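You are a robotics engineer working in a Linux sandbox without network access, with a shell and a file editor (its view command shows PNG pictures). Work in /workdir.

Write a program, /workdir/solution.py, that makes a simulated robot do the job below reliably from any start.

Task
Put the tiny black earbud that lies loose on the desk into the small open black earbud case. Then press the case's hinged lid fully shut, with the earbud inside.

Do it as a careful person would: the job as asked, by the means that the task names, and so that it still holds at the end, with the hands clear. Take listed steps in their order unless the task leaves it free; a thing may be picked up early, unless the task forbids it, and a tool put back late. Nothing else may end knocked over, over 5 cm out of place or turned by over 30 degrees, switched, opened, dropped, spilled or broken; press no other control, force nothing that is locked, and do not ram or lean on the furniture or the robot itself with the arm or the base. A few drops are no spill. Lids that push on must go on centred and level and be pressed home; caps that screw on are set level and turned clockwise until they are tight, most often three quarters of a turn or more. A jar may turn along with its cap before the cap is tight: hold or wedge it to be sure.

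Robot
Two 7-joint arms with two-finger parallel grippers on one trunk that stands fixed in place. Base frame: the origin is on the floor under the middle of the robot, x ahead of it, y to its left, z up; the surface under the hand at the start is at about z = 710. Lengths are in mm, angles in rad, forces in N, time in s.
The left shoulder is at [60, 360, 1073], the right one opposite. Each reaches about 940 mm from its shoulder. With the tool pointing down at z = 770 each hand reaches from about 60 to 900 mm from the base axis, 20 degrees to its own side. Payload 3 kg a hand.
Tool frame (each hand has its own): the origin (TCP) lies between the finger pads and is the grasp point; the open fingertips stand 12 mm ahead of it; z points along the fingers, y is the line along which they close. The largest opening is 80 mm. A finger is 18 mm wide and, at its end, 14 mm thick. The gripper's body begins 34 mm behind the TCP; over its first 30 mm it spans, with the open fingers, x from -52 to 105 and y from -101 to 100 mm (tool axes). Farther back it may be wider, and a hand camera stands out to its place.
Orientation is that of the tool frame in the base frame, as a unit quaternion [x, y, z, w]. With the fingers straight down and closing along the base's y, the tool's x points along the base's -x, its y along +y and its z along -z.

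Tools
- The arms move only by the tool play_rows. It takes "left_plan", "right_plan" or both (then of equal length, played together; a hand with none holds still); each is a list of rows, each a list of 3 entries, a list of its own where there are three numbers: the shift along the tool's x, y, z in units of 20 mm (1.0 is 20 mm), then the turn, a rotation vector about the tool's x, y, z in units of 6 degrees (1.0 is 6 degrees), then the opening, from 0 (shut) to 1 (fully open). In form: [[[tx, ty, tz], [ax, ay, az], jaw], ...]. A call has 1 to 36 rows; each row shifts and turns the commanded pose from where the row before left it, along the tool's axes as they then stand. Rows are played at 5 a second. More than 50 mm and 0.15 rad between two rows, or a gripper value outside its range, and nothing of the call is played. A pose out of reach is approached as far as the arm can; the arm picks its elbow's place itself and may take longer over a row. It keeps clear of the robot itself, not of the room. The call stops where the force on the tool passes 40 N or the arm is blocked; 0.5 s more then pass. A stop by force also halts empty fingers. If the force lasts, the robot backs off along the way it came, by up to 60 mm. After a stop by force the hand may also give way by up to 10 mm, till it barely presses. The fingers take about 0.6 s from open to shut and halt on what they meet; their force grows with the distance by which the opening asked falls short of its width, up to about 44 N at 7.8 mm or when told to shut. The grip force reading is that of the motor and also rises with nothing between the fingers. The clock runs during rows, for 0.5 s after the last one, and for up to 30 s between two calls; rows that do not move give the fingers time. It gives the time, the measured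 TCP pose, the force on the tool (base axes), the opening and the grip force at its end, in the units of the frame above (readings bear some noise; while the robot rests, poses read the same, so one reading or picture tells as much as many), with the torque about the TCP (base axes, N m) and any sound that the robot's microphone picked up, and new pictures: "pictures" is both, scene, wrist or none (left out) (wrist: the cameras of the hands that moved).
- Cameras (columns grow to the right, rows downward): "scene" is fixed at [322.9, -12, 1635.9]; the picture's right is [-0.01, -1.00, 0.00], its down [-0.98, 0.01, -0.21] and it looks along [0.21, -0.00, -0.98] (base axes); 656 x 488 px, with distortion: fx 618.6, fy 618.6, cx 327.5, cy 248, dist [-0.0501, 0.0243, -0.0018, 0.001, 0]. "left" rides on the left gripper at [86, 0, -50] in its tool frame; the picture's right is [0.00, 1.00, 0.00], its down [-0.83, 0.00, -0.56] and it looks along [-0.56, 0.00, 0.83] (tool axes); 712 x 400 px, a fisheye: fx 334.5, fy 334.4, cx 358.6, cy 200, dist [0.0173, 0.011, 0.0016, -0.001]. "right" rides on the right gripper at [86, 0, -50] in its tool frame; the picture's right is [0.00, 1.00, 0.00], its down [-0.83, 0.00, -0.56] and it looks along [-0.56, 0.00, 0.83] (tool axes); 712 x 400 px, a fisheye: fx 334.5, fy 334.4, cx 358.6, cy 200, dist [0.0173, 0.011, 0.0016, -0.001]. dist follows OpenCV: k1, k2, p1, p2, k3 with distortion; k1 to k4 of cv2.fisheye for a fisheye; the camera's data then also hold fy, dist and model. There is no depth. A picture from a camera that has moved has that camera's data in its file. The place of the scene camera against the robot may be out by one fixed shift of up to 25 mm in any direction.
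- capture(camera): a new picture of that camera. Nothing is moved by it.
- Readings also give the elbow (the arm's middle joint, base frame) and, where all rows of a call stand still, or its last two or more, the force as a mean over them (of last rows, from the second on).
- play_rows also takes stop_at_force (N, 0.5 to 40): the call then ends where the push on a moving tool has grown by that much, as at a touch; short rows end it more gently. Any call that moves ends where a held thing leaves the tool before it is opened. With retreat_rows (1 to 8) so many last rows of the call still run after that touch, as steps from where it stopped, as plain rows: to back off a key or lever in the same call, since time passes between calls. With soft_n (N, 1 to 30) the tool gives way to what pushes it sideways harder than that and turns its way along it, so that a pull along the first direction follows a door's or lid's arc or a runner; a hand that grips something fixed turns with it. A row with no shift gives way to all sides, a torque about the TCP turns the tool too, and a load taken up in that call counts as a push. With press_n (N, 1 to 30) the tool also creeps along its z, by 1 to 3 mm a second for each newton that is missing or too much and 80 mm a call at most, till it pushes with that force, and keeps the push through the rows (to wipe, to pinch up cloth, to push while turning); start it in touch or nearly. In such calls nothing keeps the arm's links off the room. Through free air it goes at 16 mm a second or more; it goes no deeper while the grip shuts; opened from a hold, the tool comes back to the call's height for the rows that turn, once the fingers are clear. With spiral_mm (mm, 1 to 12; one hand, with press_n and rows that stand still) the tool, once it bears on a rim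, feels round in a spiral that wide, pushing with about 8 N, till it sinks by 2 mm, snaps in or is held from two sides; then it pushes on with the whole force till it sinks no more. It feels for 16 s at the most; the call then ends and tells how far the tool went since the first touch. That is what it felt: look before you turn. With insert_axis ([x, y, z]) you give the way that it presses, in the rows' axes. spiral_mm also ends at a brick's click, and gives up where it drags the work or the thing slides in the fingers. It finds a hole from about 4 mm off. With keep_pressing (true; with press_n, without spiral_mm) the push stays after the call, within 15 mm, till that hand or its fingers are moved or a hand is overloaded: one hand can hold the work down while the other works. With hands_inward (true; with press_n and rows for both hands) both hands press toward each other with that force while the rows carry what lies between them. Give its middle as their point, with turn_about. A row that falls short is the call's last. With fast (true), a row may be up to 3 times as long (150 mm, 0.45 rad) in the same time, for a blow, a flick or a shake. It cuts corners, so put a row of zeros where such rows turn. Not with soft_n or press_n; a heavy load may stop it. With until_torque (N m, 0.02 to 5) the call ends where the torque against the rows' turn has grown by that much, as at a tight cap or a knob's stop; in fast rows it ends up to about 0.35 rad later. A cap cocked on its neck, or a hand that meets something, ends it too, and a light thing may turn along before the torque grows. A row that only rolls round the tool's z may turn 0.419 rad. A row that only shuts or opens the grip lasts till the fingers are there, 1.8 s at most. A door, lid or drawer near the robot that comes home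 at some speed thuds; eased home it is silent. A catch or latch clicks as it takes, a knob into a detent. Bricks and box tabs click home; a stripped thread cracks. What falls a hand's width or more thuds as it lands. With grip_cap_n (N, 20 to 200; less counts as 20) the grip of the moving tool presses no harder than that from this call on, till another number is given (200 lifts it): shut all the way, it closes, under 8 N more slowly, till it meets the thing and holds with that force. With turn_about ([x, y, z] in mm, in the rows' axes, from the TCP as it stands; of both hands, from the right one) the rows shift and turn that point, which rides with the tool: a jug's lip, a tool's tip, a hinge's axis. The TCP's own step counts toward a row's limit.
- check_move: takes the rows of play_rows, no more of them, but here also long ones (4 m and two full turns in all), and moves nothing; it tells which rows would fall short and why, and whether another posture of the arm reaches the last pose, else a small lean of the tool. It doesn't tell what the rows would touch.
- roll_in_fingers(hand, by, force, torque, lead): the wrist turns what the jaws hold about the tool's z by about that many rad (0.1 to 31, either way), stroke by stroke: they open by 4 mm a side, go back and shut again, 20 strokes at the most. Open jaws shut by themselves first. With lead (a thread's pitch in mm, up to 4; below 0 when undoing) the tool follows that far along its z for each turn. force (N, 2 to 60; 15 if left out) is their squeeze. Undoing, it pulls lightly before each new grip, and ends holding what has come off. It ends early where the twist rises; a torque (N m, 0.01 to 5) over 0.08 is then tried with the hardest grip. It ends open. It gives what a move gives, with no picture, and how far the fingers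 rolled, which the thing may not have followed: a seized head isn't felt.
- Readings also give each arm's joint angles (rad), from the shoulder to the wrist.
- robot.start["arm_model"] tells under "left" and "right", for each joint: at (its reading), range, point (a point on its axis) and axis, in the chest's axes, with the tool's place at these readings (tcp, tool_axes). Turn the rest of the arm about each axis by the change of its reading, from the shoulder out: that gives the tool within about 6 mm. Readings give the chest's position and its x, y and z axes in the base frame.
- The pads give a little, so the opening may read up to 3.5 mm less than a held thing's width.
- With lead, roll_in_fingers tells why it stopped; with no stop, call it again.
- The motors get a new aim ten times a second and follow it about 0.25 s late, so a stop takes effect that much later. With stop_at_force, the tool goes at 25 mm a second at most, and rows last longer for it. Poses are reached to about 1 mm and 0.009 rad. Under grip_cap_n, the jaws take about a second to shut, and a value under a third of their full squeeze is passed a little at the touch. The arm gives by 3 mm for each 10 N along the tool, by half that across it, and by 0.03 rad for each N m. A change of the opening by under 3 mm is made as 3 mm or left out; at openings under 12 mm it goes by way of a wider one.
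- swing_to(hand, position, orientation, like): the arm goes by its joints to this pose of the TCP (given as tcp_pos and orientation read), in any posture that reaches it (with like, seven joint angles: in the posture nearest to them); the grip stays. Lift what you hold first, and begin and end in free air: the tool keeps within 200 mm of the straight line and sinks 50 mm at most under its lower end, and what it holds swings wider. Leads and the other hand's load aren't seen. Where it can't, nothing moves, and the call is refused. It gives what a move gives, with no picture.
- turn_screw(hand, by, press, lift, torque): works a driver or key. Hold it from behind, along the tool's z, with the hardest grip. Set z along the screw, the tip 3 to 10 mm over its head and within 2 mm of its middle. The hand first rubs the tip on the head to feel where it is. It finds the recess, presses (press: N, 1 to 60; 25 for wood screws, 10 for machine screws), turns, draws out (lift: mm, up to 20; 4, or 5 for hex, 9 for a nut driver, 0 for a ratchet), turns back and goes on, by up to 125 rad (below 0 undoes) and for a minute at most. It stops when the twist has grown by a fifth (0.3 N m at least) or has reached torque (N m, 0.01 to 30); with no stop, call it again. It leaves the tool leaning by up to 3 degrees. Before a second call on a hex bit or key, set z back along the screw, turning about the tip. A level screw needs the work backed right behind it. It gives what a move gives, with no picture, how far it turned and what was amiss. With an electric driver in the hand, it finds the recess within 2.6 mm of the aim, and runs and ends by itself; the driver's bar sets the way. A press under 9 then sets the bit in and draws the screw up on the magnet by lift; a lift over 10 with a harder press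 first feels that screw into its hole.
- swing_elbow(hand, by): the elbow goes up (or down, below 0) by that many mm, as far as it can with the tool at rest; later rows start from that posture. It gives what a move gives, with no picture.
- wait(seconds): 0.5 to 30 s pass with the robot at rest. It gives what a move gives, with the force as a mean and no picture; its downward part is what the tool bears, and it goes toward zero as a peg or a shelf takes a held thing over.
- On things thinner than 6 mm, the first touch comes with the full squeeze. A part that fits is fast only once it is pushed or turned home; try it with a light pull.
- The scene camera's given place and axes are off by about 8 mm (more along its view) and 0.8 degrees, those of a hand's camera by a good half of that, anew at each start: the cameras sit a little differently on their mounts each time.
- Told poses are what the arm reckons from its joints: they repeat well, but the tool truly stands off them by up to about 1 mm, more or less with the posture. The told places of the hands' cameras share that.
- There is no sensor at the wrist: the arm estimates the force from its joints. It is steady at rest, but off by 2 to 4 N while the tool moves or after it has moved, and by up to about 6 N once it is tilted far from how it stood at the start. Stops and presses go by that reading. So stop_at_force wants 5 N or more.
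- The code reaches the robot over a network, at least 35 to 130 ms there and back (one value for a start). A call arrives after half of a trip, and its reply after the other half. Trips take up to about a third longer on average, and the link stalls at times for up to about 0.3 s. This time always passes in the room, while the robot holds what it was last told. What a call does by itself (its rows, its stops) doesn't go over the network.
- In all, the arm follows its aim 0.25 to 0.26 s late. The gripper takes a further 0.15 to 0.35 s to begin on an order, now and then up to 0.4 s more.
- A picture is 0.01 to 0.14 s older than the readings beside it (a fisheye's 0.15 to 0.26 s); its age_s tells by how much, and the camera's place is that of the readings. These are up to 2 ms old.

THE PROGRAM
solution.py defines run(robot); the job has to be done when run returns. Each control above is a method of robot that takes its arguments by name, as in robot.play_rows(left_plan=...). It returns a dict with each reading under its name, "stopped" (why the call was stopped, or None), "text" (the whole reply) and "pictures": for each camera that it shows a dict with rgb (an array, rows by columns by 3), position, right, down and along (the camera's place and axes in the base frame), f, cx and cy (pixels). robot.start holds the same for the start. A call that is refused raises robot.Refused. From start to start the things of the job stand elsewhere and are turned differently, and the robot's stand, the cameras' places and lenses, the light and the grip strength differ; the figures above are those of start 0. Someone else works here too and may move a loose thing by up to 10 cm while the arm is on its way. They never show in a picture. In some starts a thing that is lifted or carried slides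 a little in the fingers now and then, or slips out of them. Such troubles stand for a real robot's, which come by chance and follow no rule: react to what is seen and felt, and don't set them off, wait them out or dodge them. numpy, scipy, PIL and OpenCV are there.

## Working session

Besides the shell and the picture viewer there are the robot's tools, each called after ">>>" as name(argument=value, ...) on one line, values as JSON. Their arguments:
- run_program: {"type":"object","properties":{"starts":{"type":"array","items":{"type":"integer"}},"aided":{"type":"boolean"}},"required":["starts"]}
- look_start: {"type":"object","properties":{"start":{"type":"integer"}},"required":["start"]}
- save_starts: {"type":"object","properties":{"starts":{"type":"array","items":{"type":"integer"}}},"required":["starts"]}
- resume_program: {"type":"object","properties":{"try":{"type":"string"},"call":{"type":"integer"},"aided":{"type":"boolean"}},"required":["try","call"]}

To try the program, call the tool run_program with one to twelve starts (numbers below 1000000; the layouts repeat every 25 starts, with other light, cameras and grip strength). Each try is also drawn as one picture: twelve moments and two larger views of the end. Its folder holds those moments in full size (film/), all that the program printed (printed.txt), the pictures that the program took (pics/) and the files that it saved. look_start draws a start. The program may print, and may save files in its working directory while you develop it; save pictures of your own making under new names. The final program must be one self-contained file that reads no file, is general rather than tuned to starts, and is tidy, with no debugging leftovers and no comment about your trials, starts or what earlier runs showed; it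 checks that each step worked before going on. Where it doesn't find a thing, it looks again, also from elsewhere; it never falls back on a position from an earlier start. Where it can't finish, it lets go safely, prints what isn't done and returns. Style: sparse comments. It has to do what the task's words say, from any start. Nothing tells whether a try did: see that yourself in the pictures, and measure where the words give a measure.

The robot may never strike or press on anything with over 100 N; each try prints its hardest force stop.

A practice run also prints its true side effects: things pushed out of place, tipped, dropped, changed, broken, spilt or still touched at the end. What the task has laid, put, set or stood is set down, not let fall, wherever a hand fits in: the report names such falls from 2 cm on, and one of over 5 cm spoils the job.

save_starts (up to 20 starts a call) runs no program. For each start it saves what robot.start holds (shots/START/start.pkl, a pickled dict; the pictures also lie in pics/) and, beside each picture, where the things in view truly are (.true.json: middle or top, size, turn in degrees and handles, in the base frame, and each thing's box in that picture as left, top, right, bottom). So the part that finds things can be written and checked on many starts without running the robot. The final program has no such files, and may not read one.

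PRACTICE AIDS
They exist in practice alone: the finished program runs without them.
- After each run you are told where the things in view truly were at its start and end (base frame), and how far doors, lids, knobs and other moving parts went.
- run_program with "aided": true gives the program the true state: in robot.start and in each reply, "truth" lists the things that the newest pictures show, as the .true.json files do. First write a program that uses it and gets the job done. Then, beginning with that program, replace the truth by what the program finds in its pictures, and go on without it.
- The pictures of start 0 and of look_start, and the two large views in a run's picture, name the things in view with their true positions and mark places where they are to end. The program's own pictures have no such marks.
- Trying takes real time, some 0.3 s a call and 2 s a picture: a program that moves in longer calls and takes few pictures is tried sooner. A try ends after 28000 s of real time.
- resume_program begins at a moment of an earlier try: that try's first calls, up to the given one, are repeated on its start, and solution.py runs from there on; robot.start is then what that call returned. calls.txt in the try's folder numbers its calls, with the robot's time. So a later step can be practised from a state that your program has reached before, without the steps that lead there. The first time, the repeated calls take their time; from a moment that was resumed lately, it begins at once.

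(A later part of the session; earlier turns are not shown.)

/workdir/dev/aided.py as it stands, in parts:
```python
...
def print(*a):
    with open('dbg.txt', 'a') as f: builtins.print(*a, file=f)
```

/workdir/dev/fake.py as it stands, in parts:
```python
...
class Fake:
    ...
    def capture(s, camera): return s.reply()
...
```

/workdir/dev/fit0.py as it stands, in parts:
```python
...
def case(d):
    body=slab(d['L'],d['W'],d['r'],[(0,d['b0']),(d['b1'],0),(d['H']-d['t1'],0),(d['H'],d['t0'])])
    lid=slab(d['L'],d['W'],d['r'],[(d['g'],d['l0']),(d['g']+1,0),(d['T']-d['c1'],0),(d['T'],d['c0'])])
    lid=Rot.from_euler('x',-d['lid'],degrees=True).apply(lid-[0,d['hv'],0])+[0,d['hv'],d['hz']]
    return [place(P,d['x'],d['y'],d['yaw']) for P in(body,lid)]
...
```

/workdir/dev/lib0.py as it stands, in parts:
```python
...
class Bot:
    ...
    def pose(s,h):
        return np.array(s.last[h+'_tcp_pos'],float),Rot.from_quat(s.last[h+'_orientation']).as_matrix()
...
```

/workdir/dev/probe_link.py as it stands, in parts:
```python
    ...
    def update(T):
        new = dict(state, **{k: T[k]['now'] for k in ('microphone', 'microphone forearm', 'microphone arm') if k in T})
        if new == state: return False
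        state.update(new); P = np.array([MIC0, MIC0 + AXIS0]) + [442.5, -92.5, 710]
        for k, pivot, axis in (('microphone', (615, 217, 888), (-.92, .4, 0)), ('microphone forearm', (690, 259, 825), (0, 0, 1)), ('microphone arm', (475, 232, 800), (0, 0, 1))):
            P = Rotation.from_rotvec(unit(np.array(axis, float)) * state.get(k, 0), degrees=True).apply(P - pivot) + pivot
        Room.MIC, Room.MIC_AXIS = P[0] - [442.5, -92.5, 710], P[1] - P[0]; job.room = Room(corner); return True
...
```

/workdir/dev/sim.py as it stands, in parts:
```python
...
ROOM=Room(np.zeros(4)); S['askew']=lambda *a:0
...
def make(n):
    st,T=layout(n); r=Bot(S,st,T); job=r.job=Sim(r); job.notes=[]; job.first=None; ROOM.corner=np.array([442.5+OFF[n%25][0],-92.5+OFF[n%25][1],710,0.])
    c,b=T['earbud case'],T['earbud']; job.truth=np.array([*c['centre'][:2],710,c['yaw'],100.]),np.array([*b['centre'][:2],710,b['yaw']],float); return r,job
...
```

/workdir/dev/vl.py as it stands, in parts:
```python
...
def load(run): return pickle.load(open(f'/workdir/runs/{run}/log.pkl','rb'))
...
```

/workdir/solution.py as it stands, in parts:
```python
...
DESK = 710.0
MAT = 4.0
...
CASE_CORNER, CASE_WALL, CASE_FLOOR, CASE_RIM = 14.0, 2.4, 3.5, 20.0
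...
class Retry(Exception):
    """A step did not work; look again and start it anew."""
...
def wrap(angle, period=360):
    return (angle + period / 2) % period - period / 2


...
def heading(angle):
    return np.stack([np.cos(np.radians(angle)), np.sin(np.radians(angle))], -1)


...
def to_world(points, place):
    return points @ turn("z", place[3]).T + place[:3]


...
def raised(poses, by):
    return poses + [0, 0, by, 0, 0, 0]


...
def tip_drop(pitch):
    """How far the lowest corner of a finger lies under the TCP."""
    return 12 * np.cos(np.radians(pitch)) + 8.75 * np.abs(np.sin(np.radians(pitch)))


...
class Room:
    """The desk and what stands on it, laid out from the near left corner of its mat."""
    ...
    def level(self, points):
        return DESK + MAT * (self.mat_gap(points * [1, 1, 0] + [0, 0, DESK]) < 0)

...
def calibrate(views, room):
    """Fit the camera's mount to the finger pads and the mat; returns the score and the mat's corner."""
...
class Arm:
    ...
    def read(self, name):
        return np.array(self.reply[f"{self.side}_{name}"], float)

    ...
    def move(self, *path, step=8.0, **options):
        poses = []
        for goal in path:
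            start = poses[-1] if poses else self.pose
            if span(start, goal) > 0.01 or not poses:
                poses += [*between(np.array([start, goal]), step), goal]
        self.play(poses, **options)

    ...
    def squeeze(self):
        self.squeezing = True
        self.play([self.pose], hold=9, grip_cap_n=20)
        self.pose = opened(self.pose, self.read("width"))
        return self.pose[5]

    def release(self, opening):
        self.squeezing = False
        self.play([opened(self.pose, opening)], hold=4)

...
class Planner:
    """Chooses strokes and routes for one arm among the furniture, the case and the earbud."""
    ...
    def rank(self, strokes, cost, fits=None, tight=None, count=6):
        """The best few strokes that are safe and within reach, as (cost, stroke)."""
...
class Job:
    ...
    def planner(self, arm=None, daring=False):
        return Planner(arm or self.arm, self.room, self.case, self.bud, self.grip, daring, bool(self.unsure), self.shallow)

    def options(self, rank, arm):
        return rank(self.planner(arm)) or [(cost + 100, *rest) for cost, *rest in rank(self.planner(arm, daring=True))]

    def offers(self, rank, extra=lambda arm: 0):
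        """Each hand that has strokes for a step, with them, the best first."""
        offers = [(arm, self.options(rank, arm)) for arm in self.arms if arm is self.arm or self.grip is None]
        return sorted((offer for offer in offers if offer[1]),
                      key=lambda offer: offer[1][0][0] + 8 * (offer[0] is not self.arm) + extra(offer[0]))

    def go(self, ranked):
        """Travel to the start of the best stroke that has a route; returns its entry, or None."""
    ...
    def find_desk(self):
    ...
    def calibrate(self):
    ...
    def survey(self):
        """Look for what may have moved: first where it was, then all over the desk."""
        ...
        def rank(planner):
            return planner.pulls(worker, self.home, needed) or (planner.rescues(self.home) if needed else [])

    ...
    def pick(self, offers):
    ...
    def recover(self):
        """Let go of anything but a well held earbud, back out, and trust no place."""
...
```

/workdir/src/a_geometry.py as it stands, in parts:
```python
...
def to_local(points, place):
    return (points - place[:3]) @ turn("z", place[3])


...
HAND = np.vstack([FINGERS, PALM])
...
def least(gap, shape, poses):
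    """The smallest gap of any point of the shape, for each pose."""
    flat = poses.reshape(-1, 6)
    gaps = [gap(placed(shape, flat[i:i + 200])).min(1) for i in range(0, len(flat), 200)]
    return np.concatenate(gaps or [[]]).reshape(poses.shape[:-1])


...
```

```bash
cd /workdir; tail -c 1500 /tmp/bash_jobs.1000/32108f7d6af4/stdout | tr ';' '\n' | tail -25 | cat -n; python - <<'E'
import json,numpy as np
for n in ('049','056','060'):
    j=json.load(open(f'runs/058_start730/pics/{n}_left.json'))
    y=np.array(j['right']); d=np.array(j['down']); a=np.array(j['along'])
    z=-0.56*d+0.83*a; x=-0.83*d-0.56*a
    print(n, np.round(np.array(j['position'])-86*x+50*z,1), np.degrees(np.arctan2(-y[0],y[1])).round(1), np.degrees(np.arctan2(x[2],-z[2])).round(1))
E
```

```text
     1	put[p12 r20 fall14 tilt0 ac0 y100]
     2	put[p-12 r26 fall14 tilt0 ac-0 y-80]
     3	put[p-30 r21 fall18 tilt0 ac0 y90]
     4	put[p-24 r22 fall18 tilt0 ac-2 y-100]
     5	put[p-18 r19 fall14 tilt0 ac-0 y-90]
     6	putL[p-24 r22 fall18 tilt0 ac-2 y-80]
     7	put[p-30 r30 fall3 tilt-12 ac-0 y90]
     8	put[p6 r38 fall3 tilt0 ac0 y-90]
     9	put[p-12 r21 fall14 tilt0 ac-0 y-80]
    10	put[p-18 r21 fall18 tilt0 ac0 y-100]
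    11	put[p-18 r28 fall3 tilt0 ac-2 y90]
    12	put[p36 r24 fall11 tilt0 ac-2 y-80]
    13	put[p0 r21 fall11 tilt0 ac0 y80]
    14	put[p-12 r21 fall3 tilt0 ac0 y90]
    15	put[p-18 r16 fall1 tilt-24 ac2 y90]
    16	put[p24 r22 fall18 tilt0 ac-0 y90]
    17	put[p-12 r11 fall3 tilt0 ac-0 y90]
    18	put[p0 r21 fall18 tilt0 ac-2 y70]
    19	put[p12 r19 fall18 tilt0 ac-0 y80]
    20	put[p-12 r13 fall18 tilt0 ac-0 y100]
    21	put[p-6 r21 fall11 tilt0 ac-0 y-90]
    22	put[p-6 r20 fall18 tilt0 ac-2 y-110]
    23	put[p-18 r18 fall3 tilt0 ac-2 y90]
    24	put[p-24 r25 fall11 tilt6 ac-0 y90]
    25	put[p-18 r69 fall1 tilt6 ac-2 y90]
049 [774.3  76.8 739. ] -41.9 -30.3
056 [774.2  76.1 738.5] -41.9 -30.3
060 [791.3 -50.7 758.4] -12.4 -24.3
```

```bash
cd /workdir; grep -l "does not stay down" runs/*/printed.txt; cut -c1-100 runs/022_start6/dbg.txt | grep -v "wide\|brushed" | tail -8; cd dev; python - <<'E'
from sim import *
for n in range(25):
    r,job=make(n); c,b=job.truth
    gs=[[least(ROOM.gap,HAND,np.array([[*c[:2],730,c[3]+s,0,30]]))[0]] for s in (90,-90)]
    print(n,to_local(c[:3],ROOM.corner)[:2],c[3],'bud',to_local(b[:3],ROOM.corner)[:2],np.ravel(gs),ROOM.corner[:2])
E
```

```text
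runs/028_start129/printed.txt
runs/038_start301/printed.txt
runs/038_start305/printed.txt
5 5 0 -25 w 17.6 from [ 0.  0. 25.  0.] 155 to [0. 3. 6. 0.] 180 [710.0, 722.0]
6 15 0 25 w 17.6 from [ 0.  0. 26.  0.] 155 to [  0. -25.   6.   0.] 0 [710.0, 722.0]
7 15 0 -25 w 17.6 from [ 0.  0. 26.  0.] 25 to [ 0. 31.  6.  0.] 180 [710.0, 722.0]
8 5 0 0 w 17.6 from [ 0.  0. 23.  0.] 180 to [0. 0. 6. 0.] 180 [710.0, 722.0]
9 5 -10 -18 w 17.6 from [ 0.  1. 24.  0.] 172 to [3. 8. 7. 8.] 90 [710.0, 725.0]
10 15 -10 -18 w 17.6 from [ 1.  0. 26.  0.] 82 to [ 0. 27.  7.  3.] 90 [710.0, 725.0]
11 5 10 18 w 17.6 from [ 0.  1. 23.  0.] 82 to [ 0. -9.  6.  1.] 180 [710.0, 722.0]
12 5 0 25 w 17.6 from [ 0.  0. 25.  0.] 155 to [  0. -32.   8.   1.] 16 [710.0, 726.0]
0 [116.5  77.5] 133.0 bud [198.5  83.5] [-6.9 -1.1] [442.5 -92.5]
1 [ 75.5 204.5] 79.0 bud [165.5  20.5] [-24.8 -24.8] [442.5 -92.5]
2 [220.5 101.5] 7.0 bud [ 56.5 184.5] [-30.4 -27.8] [ 392.5 -142.5]
3 [ 40.5 157.5] 179.0 bud [125.5  46.5] [-20.5 -22.6] [442.5 -42.5]
4 [ 61.5 130.5] 176.0 bud [151.5  88.5] [-10.6 -14.9] [ 492.5 -142.5]
5 [103.5  87.5] 106.0 bud [ 79.5 159.5] [-21.8 -22.2] [742.5 -92.5]
6 [ 33.5 114.5] 16.0 bud [81.5 51.5] [-14.4 -14.2] [442.5 -42.5]
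7 [165.5  47.5] -132.0 bud [240.5 157.5] [20.5 30.7] [442.5 -42.5]
8 [102.5 162.5] 139.0 bud [203.5  83.5] [-22.3 -22.6] [492.5 -92.5]
9 [130.5  94.5] 171.0 bud [224.5 105.5] [-1.5  1.5] [342.5 -92.5]
10 [ 32.5 124.5] -34.0 bud [122.5  31.5] [3.9 3.9] [392.5 -92.5]
11 [ 82.5 219.5] -171.0 bud [162.5  64.5] [-21.3 -22.3] [442.5 -92.5]
12 [121.5  42.5] -105.0 bud [14.5 41.5] [4.7 1.8] [ 392.5 -142.5]
13 [108.5  82.5] -47.0 bud [ 13.5 179.5] [ 2.  -7.3] [392.5 -42.5]
14 [222.5 130.5] -49.0 bud [ 9.5 93.5] [-15.6  -8.5] [ 192.5 -142.5]
15 [ 22.5 109.5] -168.0 bud [117.5 129.5] [ -6.6 -12.6] [ 342.5 -192.5]
16 [ 85.5 204.5] -113.0 bud [147.5  76.5] [-23.4 -23.4] [542.5 -92.5]
17 [155.5  55.5] 104.0 bud [ 66.5 212.5] [-9.  -8.3] [242.5 -92.5]
18 [ 42.5 197.5] 155.0 bud [203.5  97.5] [-20.6 -21.2] [442.5 -42.5]
19 [205.5 135.5] 89.0 bud [120.5  99.5] [-14.5   1.5] [242.5   7.5]
20 [ 55.5 169.5] 175.0 bud [13.5 94.5] [-22.1 -21.4] [442.5 -42.5]
21 [244.5 199.5] -45.0 bud [120.5  22.5] [-16.9 -15.9] [242.5 -92.5]
22 [ 77.5 153.5] -79.0 bud [232.5  47.5] [-18.7 -21. ] [392.5 -42.5]
23 [ 60.5 109.5] -82.0 bud [139.5 197.5] [ -3.8 -12.8] [442.5 -92.5]
24 [62.5 25.5] -12.0 bud [133.5 102.5] [72.9 22.7] [ 442.5 -142.5]
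```

```bash
cd /workdir; cat > dev/x_drop3.py <<'E'

def run(robot):
    import time
    np.set_printoptions(suppress=True, precision=1)
    out = open('dbg.txt', 'w'); rng = np.random.default_rng(int(robot.start['left_tcp_pos'][0] * 10))
    job = Job(robot); job.find_desk(); job.calibrate(); arm = job.arm
    K = {}
    def truth():
        for cam in ('right', 'scene'):
            T = {t['name']: t for t in robot.capture(camera=cam)['truth']}
            K.update(T)
            if 'earbud' in T: break
        c, t = K['earbud case'], K['earbud']
        return np.array([*t['centre'], t['yaw']], float), t, np.array([*c['centre'][:2], DESK, c['yaw']], float)
    spot = to_world(np.array([170., -70, 0]), job.room.corner)[:2]
    while job.grip is None:
        try: job.pick(job.offers(Planner.picks)[:1]) if not job.unsure else job.survey()
        except Retry: job.recover()
    Y = job.case[3] + 90; Y += round((arm.pose[3] - Y) / 360) * 360
    def over(b, yaw, z, o, p=0): return np.array([*b[:2], DESK + 1.5 + tip_drop(p) + z, yaw, p, o])
    arm.move(raised(arm.pose, 30), over(spot, Y, 60, arm.pose[5]), step=12)
    def redo(wide):
        """From holding to holding flat, in the wanted way."""
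        high, yaw = 3, Y
        for k in range(12):
            w = arm.read('width')
            arm.move(raised(arm.pose, 60 + DESK - arm.pose[2] + 14), over(spot, yaw, 60, w), over(spot, yaw, MAT + high, w, 0 if high < 9 else 25), step=22, hold=1)
            arm.release(46); arm.move(over(spot, Y, 50, 46), step=22)
            b, t, c = truth()
            flat = t['foot_top_z'][1] - t['foot_top_z'][0] < 13.5
            d = wrap(b[3] + 90 * wide - Y, 180)
            good = flat and abs(d) < 56
            a = Y + (d if good else wrap(d, 90))
            z = job.room.level(b[:3]) - DESK
            arm.move(over(b, a, 40, 46), over(b, a, z, 46), step=14, hold=1); arm.squeeze()
            if arm.read('width') < 9: raise RuntimeError('lost')
            if good: return
            high, yaw = (3, a + np.clip(-d, -45 - (a - Y), 45 - (a - Y))) if flat else (22, Y)
        raise RuntimeError('no luck')
    need, t0 = True, time.time()
    for trial in range(N_TRIALS):
        wide = (trial // 10 + int(robot.start['left_tcp_pos'][0])) % 2
        try:
            if need or (arm.read('width') > 16) != wide: redo(wide)
            b, t, c = truth() if need else (b, t, c)
            w = arm.read('width'); p = rng.choice([0, 2, -2, 6, -6]); fall = 17.5
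            at = to_world(np.array([0, rng.normal() * 1.3, 0]), c)[:2] + heading(Y) * 7.5 * np.sin(np.radians(p))
            Yc = Y + wrap(c[3] + 90 - Y); yaw = Yc + rng.choice([0, -10, 10])
            goal = over(at, yaw, CASE_FLOOR + fall - 1.5 + 1.5, w, p)
            if need or arm.pose[2] > 750 or np.linalg.norm(arm.pose[:2] - at) > 15:
                arm.move(raised(arm.pose, 74 + DESK - arm.pose[2]), over(at, yaw, 60, w), step=22)
            arm.move(goal, hold=1); arm.release(w + 5)
            arm.move(raised(goal, 10) + [0, 0, 0, 0, 0, 5], over(c, Yc, 55, 40), step=16)
            b, t, c = truth(); l = to_local(b[:3], c); dy = wrap(b[3] - c[3], 180)
            print('T', trial, 'w', w, 'p', p, 'at', l[:2], 'yaw', dy, 'tilt', t['tilt'], 'z', b[2], t['foot_top_z'], file=out, flush=True)
            top = t['foot_top_z'][1]; need = top - t['foot_top_z'][0] > 13.5
            Yc = Y + wrap(c[3] + 90 - Y)
            for k in range(4):
                e = abs(np.cos(np.radians(dy))) * 18 + abs(np.sin(np.radians(dy))) * 15
                x = np.clip(l[0], -1.5, 1.5)
                if abs(l[0] - x) + e / 2 < 12.6: break
                # press on it and drag it to the middle
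                here = to_world(np.array([np.clip(l[0] + np.sign(l[0]) * 4, -20, 20), np.clip(l[1], -3, 3), 0]), c)[:2]
                side = np.sign((here - c[:2]) @ heading(Yc + 90))
                tcp = here - side * heading(Yc + 90) * 47
                z = t['foot_top_z'][1] - DESK - 1.5 - 0.9 - 0.4 * k - (top > 728) * 0.7
                arm.move(over(tcp, Yc, 45, 80), over(tcp, Yc, z + 4, 80), over(tcp, Yc, z, 80), hold=1)
                tcp = tcp - heading(c[3]) * l[0]
                arm.move(over(tcp, Yc, z, 80), step=3, hold=1); arm.move(over(tcp, Yc, 45, 80), over(c, Yc, 55, 40), step=16)
                b, t, c = truth(); l = to_local(b[:3], c); dy = wrap(b[3] - c[3], 180); Yc = Y + wrap(c[3] + 90 - Y)
                print('   dragged', l[:2], dy, t['tilt'], t['foot_top_z'], c, file=out, flush=True)
                top = t['foot_top_z'][1]; need = top - t['foot_top_z'][0] > 13.5
            at = to_world(np.array([x, np.clip(l[1], -2, 2), 0]), c)
            arm.move(over(at, Yc, 30, 25), over(at, Yc, CASE_FLOOR + 0.5, 25), step=10, hold=1); arm.squeeze()
            if arm.read('width') < 9: raise RuntimeError('not gripped')
            off = l[1] - np.clip(l[1], -2, 2); need |= abs(off) > 2 or not 13.8 < arm.read('width') < 18
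            arm.move(over(at, Yc, 24, arm.pose[5]), step=10)
        except (Retry, RuntimeError) as e:
            print('END', trial, repr(e), file=out, flush=True); break
    print('time', time.time() - t0, file=out, flush=True)
E
(cat solution_final_v10.py; echo "N_TRIALS = 30"; cat dev/x_drop3.py) > solution.py
```

```text
(no output)
```

>>> run_program(starts=[24], aided=true)

```text
start 24: the program ran to its end; ended at 208 s after 89 calls; force stops 1, the hardest at 40 N; side effects: desk mat is still touched; picture: runs/061_start24/film.png
truly, at the start (base frame, mm): earbud middle [576.0, -40.0, 716.0], turned -55.0 degrees; earbud case middle [505.0, -117.0, 720.0], turned -12.0 degrees; earbud case lid middle [511.0, -90.0, 747.0], turned to 100.0 degrees (shut 0.0, open 100.0); microphone forearm middle [656.0, 190.0, 884.0], turned to -0.0 degrees (shut -40.0, open 60.0); microphone mute button middle [571.0, 90.0, 893.0], slid to -0.0 (shut 0.0, open 2.0); microphone middle [564.0, 74.0, 860.0], turned to -0.0 degrees (shut -10.0, open 45.0); microphone arm middle [585.0, 196.0, 813.0], turned to 0.0 degrees (shut -50.0, open 15.0); left ctrl key middle [556.0, -346.0, 729.0], slid to -0.0 (shut 0.0, open 3.0); sys key middle [556.0, -370.0, 729.0], slid to -0.0 (shut 0.0, open 3.0); steel tumbler middle [761.0, -44.0, 796.0], turned -90.0 degrees; left shift key middle [575.0, -355.0, 730.0], slid to -0.0 (shut 0.0, open 3.0); left alt key middle [556.0, -393.0, 729.0], slid to -0.0 (shut 0.0, open 3.0); caps key middle [594.0, -351.0, 731.0], slid to -0.0 (shut 0.0, open 3.0); z key middle [575.0, -386.0, 730.0], slid to -0.0 (shut 0.0, open 3.0); headset middle [650.0, 335.0, 801.0], turned -90.0 degrees; a key middle [594.0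, -377.0, 731.0], slid to -0.0 (shut 0.0, open 3.0)
truly, at the end (base frame, mm): earbud middle [612.0, -219.0, 722.0], turned 7.0 degrees; earbud case middle [509.0, -117.0, 720.0], turned -13.0 degrees; earbud case lid middle [515.0, -90.0, 747.0], turned to 100.0 degrees (shut 0.0, open 100.0); tick key middle [632.0, -344.0, 733.0], slid to -0.0 (shut 0.0, open 3.0); tab key middle [613.0, -348.0, 732.0], slid to -0.0 (shut 0.0, open 3.0); esc key middle [651.0, -344.0, 734.0], slid to -0.0 (shut 0.0, open 3.0); caps key middle [594.0, -351.0, 731.0], slid to -0.0 (shut 0.0, open 3.0); left ctrl key middle [556.0, -346.0, 729.0], slid to -0.0 (shut 0.0, open 3.0); left shift key middle [575.0, -355.0, 730.0], slid to -0.0 (shut 0.0, open 3.0); one key middle [632.0, -363.0, 733.0], slid to -0.0 (shut 0.0, open 3.0); function one key middle [651.0, -363.0, 734.0], slid to -0.0 (shut 0.0, open 3.0); q key middle [613.0, -372.0, 732.0], slid to -0.0 (shut 0.0, open 3.0); a key middle [594.0, -377.0, 731.0], slid to -0.0 (shut 0.0, open 3.0); sys key middle [556.0, -370.0, 729.0], slid to -0.0 (shut 0.0, open 3.0); two key middle [632.0, -382.0, 733.0], slid to -0.0 (shut 0.0, open 3.0); function two key middle [651.0, -382.0, 734.0], slid to -0.0 (shut 0.0, open 3.0)
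truly, parts that move: earbud case lid turns from 0 (shut) to 100 (open) degrees: 100 at the start, 100 to 100 on the way, 100 at the end; microphone forearm turns from -40 (shut) to 60 (open) degrees: -0 at the start, -0 to -0 on the way, -0 at the end; microphone mute button slides from 0 (shut) to 2 (open) mm: -0 at the start, -0 to -0 on the way, -0 at the end; microphone turns from -10 (shut) to 45 (open) degrees: -0 at the start, -0 to -0 on the way, -0 at the end; microphone arm turns from -50 (shut) to 15 (open) degrees: 0 at the start, 0 to 0 on the way, 0 at the end; left ctrl key slides from 0 (shut) to 3 (open) mm: -0 at the start, -0 to -0 on the way, -0 at the end; sys key slides from 0 (shut) to 3 (open) mm: -0 at the start, -0 to -0 on the way, -0 at the end; left shift key slides from 0 (shut) to 3 (open) mm: -0 at the start, -0 to -0 on the way, -0 at the end
```

```bash
cd /workdir; cat runs/061_start24/dbg.txt
```

```text
T 0 w 14.6 p -6 at [0.1 4.1] yaw 45.0 tilt 90 z 723.0 [714.0, 732.0]
END 1 Retry('the arm stopped: stopped in row 11 (right hand): the force on the tool passed its limit at 40 N (the readings are from after the stop); the commanded pose is now the measured one')
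time 284.1059317588806
```

```bash
cd /workdir; ls -l --time-style=full-iso runs/061_start24/pics/*.png | awk '{print $7,$9}' | sed 's#runs/061_start24/pics/##' | cut -c1-8,19-; tail -32 runs/061_start24/calls.txt | tr '\n' ';'; uptime; ps aux --sort=-%cpu | head -5 | cut -c1-150
```

```text
00:00:00 000_left.png
00:00:00 000_right.png
00:00:00 000_scene.png
00:00:00 006_right.png
00:00:00 010_right.png
00:00:00 014_right.png
00:00:00 018_right.png
00:00:00 025_right.png
00:00:00 032_right.png
00:00:00 040_right.png
00:00:00 044_right.png
00:00:00 051_right.png
00:00:00 060_right.png
00:00:00 068_right.png
00:00:00 075_right.png
00:00:00 082_right.png
00:00:00 090_right.png
00:00:00 097_right.png
00:00:00 104_right.png
00:00:00 112_right.png
58 136.7 s capture;59 139.5 s play_rows;60 143.2 s play_rows;61 146.6 s play_rows;62 148.8 s play_rows;63 150.4 s play_rows;64 150.5 s capture;65 153.2 s play_rows;66 157.0 s play_rows;67 160.5 s play_rows;68 162.5 s play_rows;69 164.1 s play_rows;70 164.2 s capture;71 166.9 s play_rows;72 170.7 s play_rows;73 174.1 s play_rows;74 176.1 s play_rows;75 177.7 s play_rows;76 177.7 s capture;77 180.5 s play_rows;78 184.5 s play_rows;79 187.9 s play_rows;80 189.8 s play_rows;81 191.6 s play_rows;82 191.7 s capture;83 194.4 s play_rows;84 198.4 s play_rows;85 201.8 s play_rows;86 203.8 s play_rows;87 205.3 s play_rows;88 205.4 s capture;89 208.1 s play_rows; 03:32:47 up 18:44,  0 users,  load average: 0.12, 0.12, 0.35
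USER       PID %CPU %MEM    VSZ   RSS TTY      STAT START   TIME COMMAND
root      7315  0.4  0.0      0     0 ?        I    Dec25   3:22 [kdamond.0]
root         1  0.3  0.3  67284 14944 ?        S<Ll Dec25   3:31 /process_api --firecracker-init --addr 0.0.0.0:2024 --max-ws-buffer-size 32768 --bloc
root       446  0.0  0.0   5568  1088 ?        Sl   Dec25   0:28 line_io_tools/binary_backend --uid 1000 --gid 1000 --startup-timeout 60 --env {"AWS_C
```

View /workdir/runs/061_start24/film.png

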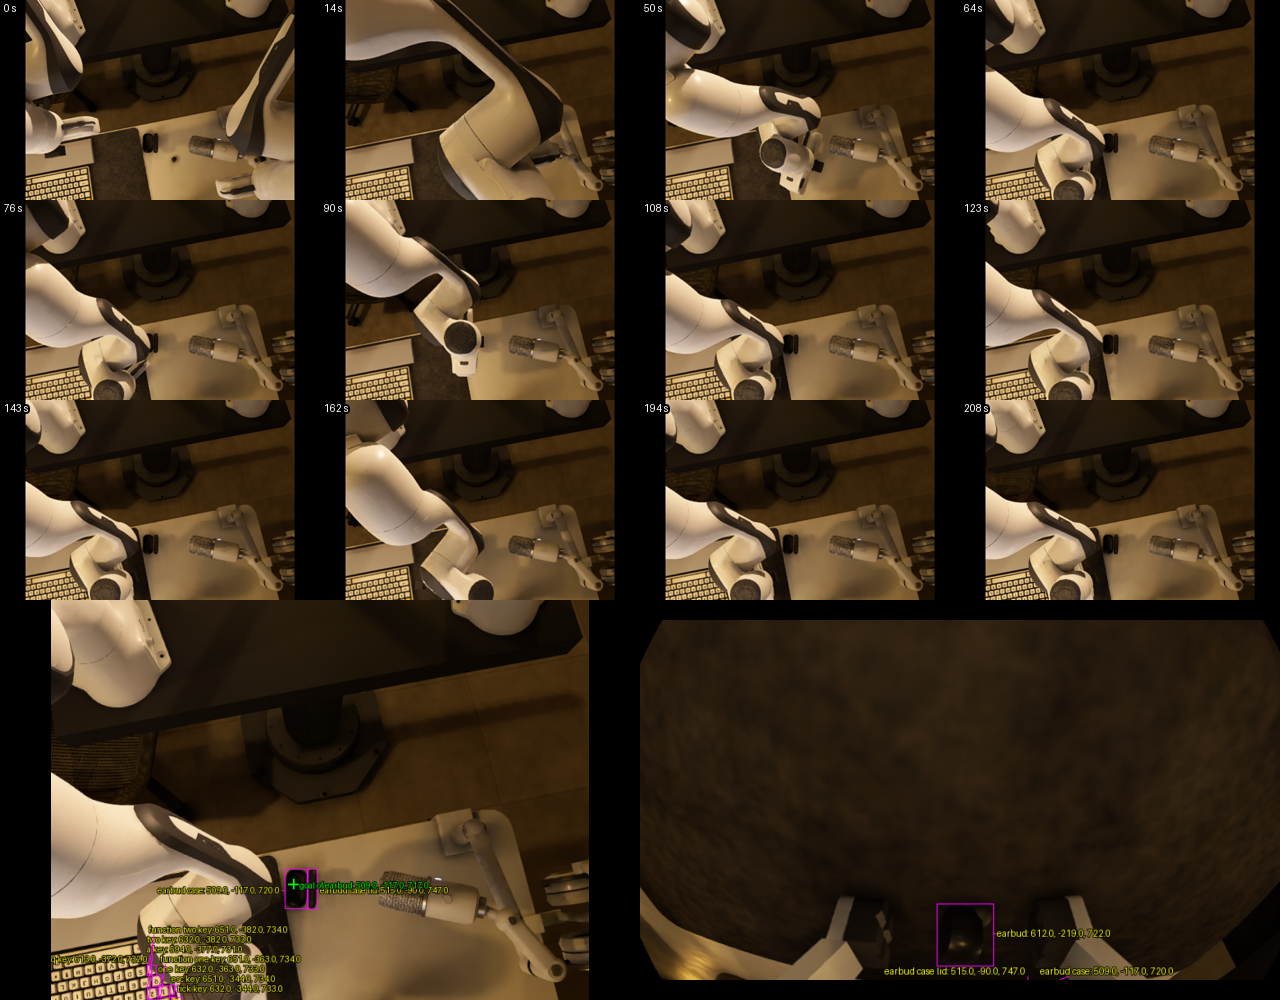

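```bash
cd /workdir; cat > dev/x_drop3.py <<'E'

def run(robot):
    import time
    np.set_printoptions(suppress=True, precision=1)
    seed = int(np.asarray(robot.start['pictures']['scene']['rgb']).sum())
    out = open('dbg.txt', 'w'); rng = np.random.default_rng(seed); wide = int(rng.random() < SHARE)
    job = Job(robot); arm = job.arm; K = {t['name']: t for t in robot.start['truth']}
    def truth():
        for cam in ('right', 'scene'):
            T = {t['name']: t for t in robot.capture(camera=cam)['truth']}
            K.update(T)
            if 'earbud' in T: break
        c, t = K['earbud case'], K['earbud']
        return np.array([*t['centre'], t['yaw']], float), t, np.array([*c['centre'][:2], DESK, c['yaw']], float)
    job.room = Room(np.array([442.5, -142.5, DESK, 0])); job.unsure = set()
    for a in job.arms: a.move(a.home, step=35); a.calibrated = True
    def confirm(thing):
        b, t, c = truth()
        if np.linalg.norm(b[:2] - job.bud[:2]) > 2: raise Retry('moved')
        return np.zeros(3)
    job.confirm = confirm
    _ps = pick_strokes
    def ps(bud):
        s, c = _ps(bud); return s, c + 500 * ((np.abs(wrap(s[:, 1, 3] - bud[3], 180)) > 45) != wide) + 3 * np.abs(s[:, 1, 4])
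    globals()['pick_strokes'] = ps; globals()['askew'] = lambda *a: 0
    while job.grip is None:
        b, t, c = truth(); job.case = np.r_[c, 100]; job.bud = np.r_[b[:2], job.room.level(b[:3]), b[3]]
        try: job.pick([(arm, job.options(Planner.picks, arm))])
        except Retry as e: print(e, file=out); job.recover(); job.unsure = set()
    def over(b, yaw, z, o, p=0): return np.array([*b[:2], DESK + 1.5 + tip_drop(p) + z, yaw, p, o])
    print('wide', wide, job.grip, file=out)
    job.go(job.planner().rank(over(c, c[3] + 90, 45, job.grip[1])[None, None], np.zeros(1), tight=3))
    Y = arm.pose[3]; b, t, c = truth(); off, pre, p0, t0 = 0, 12, job.grip[0], time.time()
    for trial in range(N_TRIALS):
        try:
            w = arm.read('width'); p = rng.choice([0, 0, 3, -3, 6, -6]); fall = 17.5
            at = to_world(np.array([0, rng.normal() * 1.3 - off, 0]), c)[:2] + heading(Y) * 7.5 * np.sin(np.radians(p + p0))
            Yc = Y + wrap(c[3] + 90 - Y); yaw = Yc + rng.choice([0, -10, 10])
            goal = over(at, yaw, CASE_FLOOR + fall, w, p + p0); p0 = 0
            arm.move(raised(arm.pose, max(goal[2] + 2 - arm.pose[2], 0)), goal, hold=1, step=10); arm.release(w + 5)
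            arm.move(raised(goal, 10) + [0, 0, 0, 0, 0, 5], over(c, Yc, 42, 40), step=16)
            b, t, c = truth(); l = to_local(b[:3], c); dy = wrap(b[3] - c[3], 180)
            print('T', trial, 'w', w, 'pre', pre, 'p', p, 'at', *l[:2].round(1), 'yaw', dy, 'tilt', t['tilt'], 'z', b[2], *t['foot_top_z'], file=out, flush=True)
            top = t['foot_top_z'][1]
            Yc = Y + wrap(c[3] + 90 - Y)
            for k in range(4):
                e = abs(np.cos(np.radians(dy))) * 18 + abs(np.sin(np.radians(dy))) * 15
                x = np.clip(l[0], -1.5, 1.5)
                if abs(l[0] - x) + e / 2 < 13: break
                here = to_world(np.array([np.clip(l[0] + np.sign(l[0]) * 4, -19, 19), np.clip(l[1], -2, 2), 0]), c)[:2]
                side = np.sign((here - c[:2]) @ heading(Yc + 90))
                tcp = here - side * heading(Yc + 90) * 47
                z = t['foot_top_z'][1] - DESK - 1.5 - 0.9 - 0.5 * k - (top > 733) * 1.5
                arm.move(over(tcp, Yc, 42, 80), over(tcp, Yc, z + 4, 80), over(tcp, Yc, z, 80), hold=1)
                tcp = tcp - heading(c[3]) * l[0]
                arm.move(over(tcp, Yc, z, 80), step=3, hold=1); arm.move(over(tcp, Yc, 42, 80), over(c, Yc, 42, 40), step=16)
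                b, t, c = truth(); l = to_local(b[:3], c); dy = wrap(b[3] - c[3], 180); Yc = Y + wrap(c[3] + 90 - Y)
                print('   dragged', l[:2], dy, t['tilt'], t['foot_top_z'], c, file=out, flush=True)
                top = t['foot_top_z'][1]
            at = to_world(np.array([x, np.clip(l[1], -2, 2), 0]), c)
            arm.move(over(at, Yc, 30, 25), over(at, Yc, CASE_FLOOR + 0.5, 25), step=10, hold=1); arm.squeeze()
            if arm.read('width') < 9: raise RuntimeError('not gripped')
            off, pre = l[1] - np.clip(l[1], -2, 2), top - t['foot_top_z'][0]
        except (Retry, RuntimeError) as e:
            print('END', trial, repr(e), file=out, flush=True); break
    print('time', time.time() - t0, file=out, flush=True)
E
(cat solution_final_v10.py; echo "N_TRIALS = 24; SHARE = 0.65"; cat dev/x_drop3.py) > solution.py
```

```text
(no output)
```

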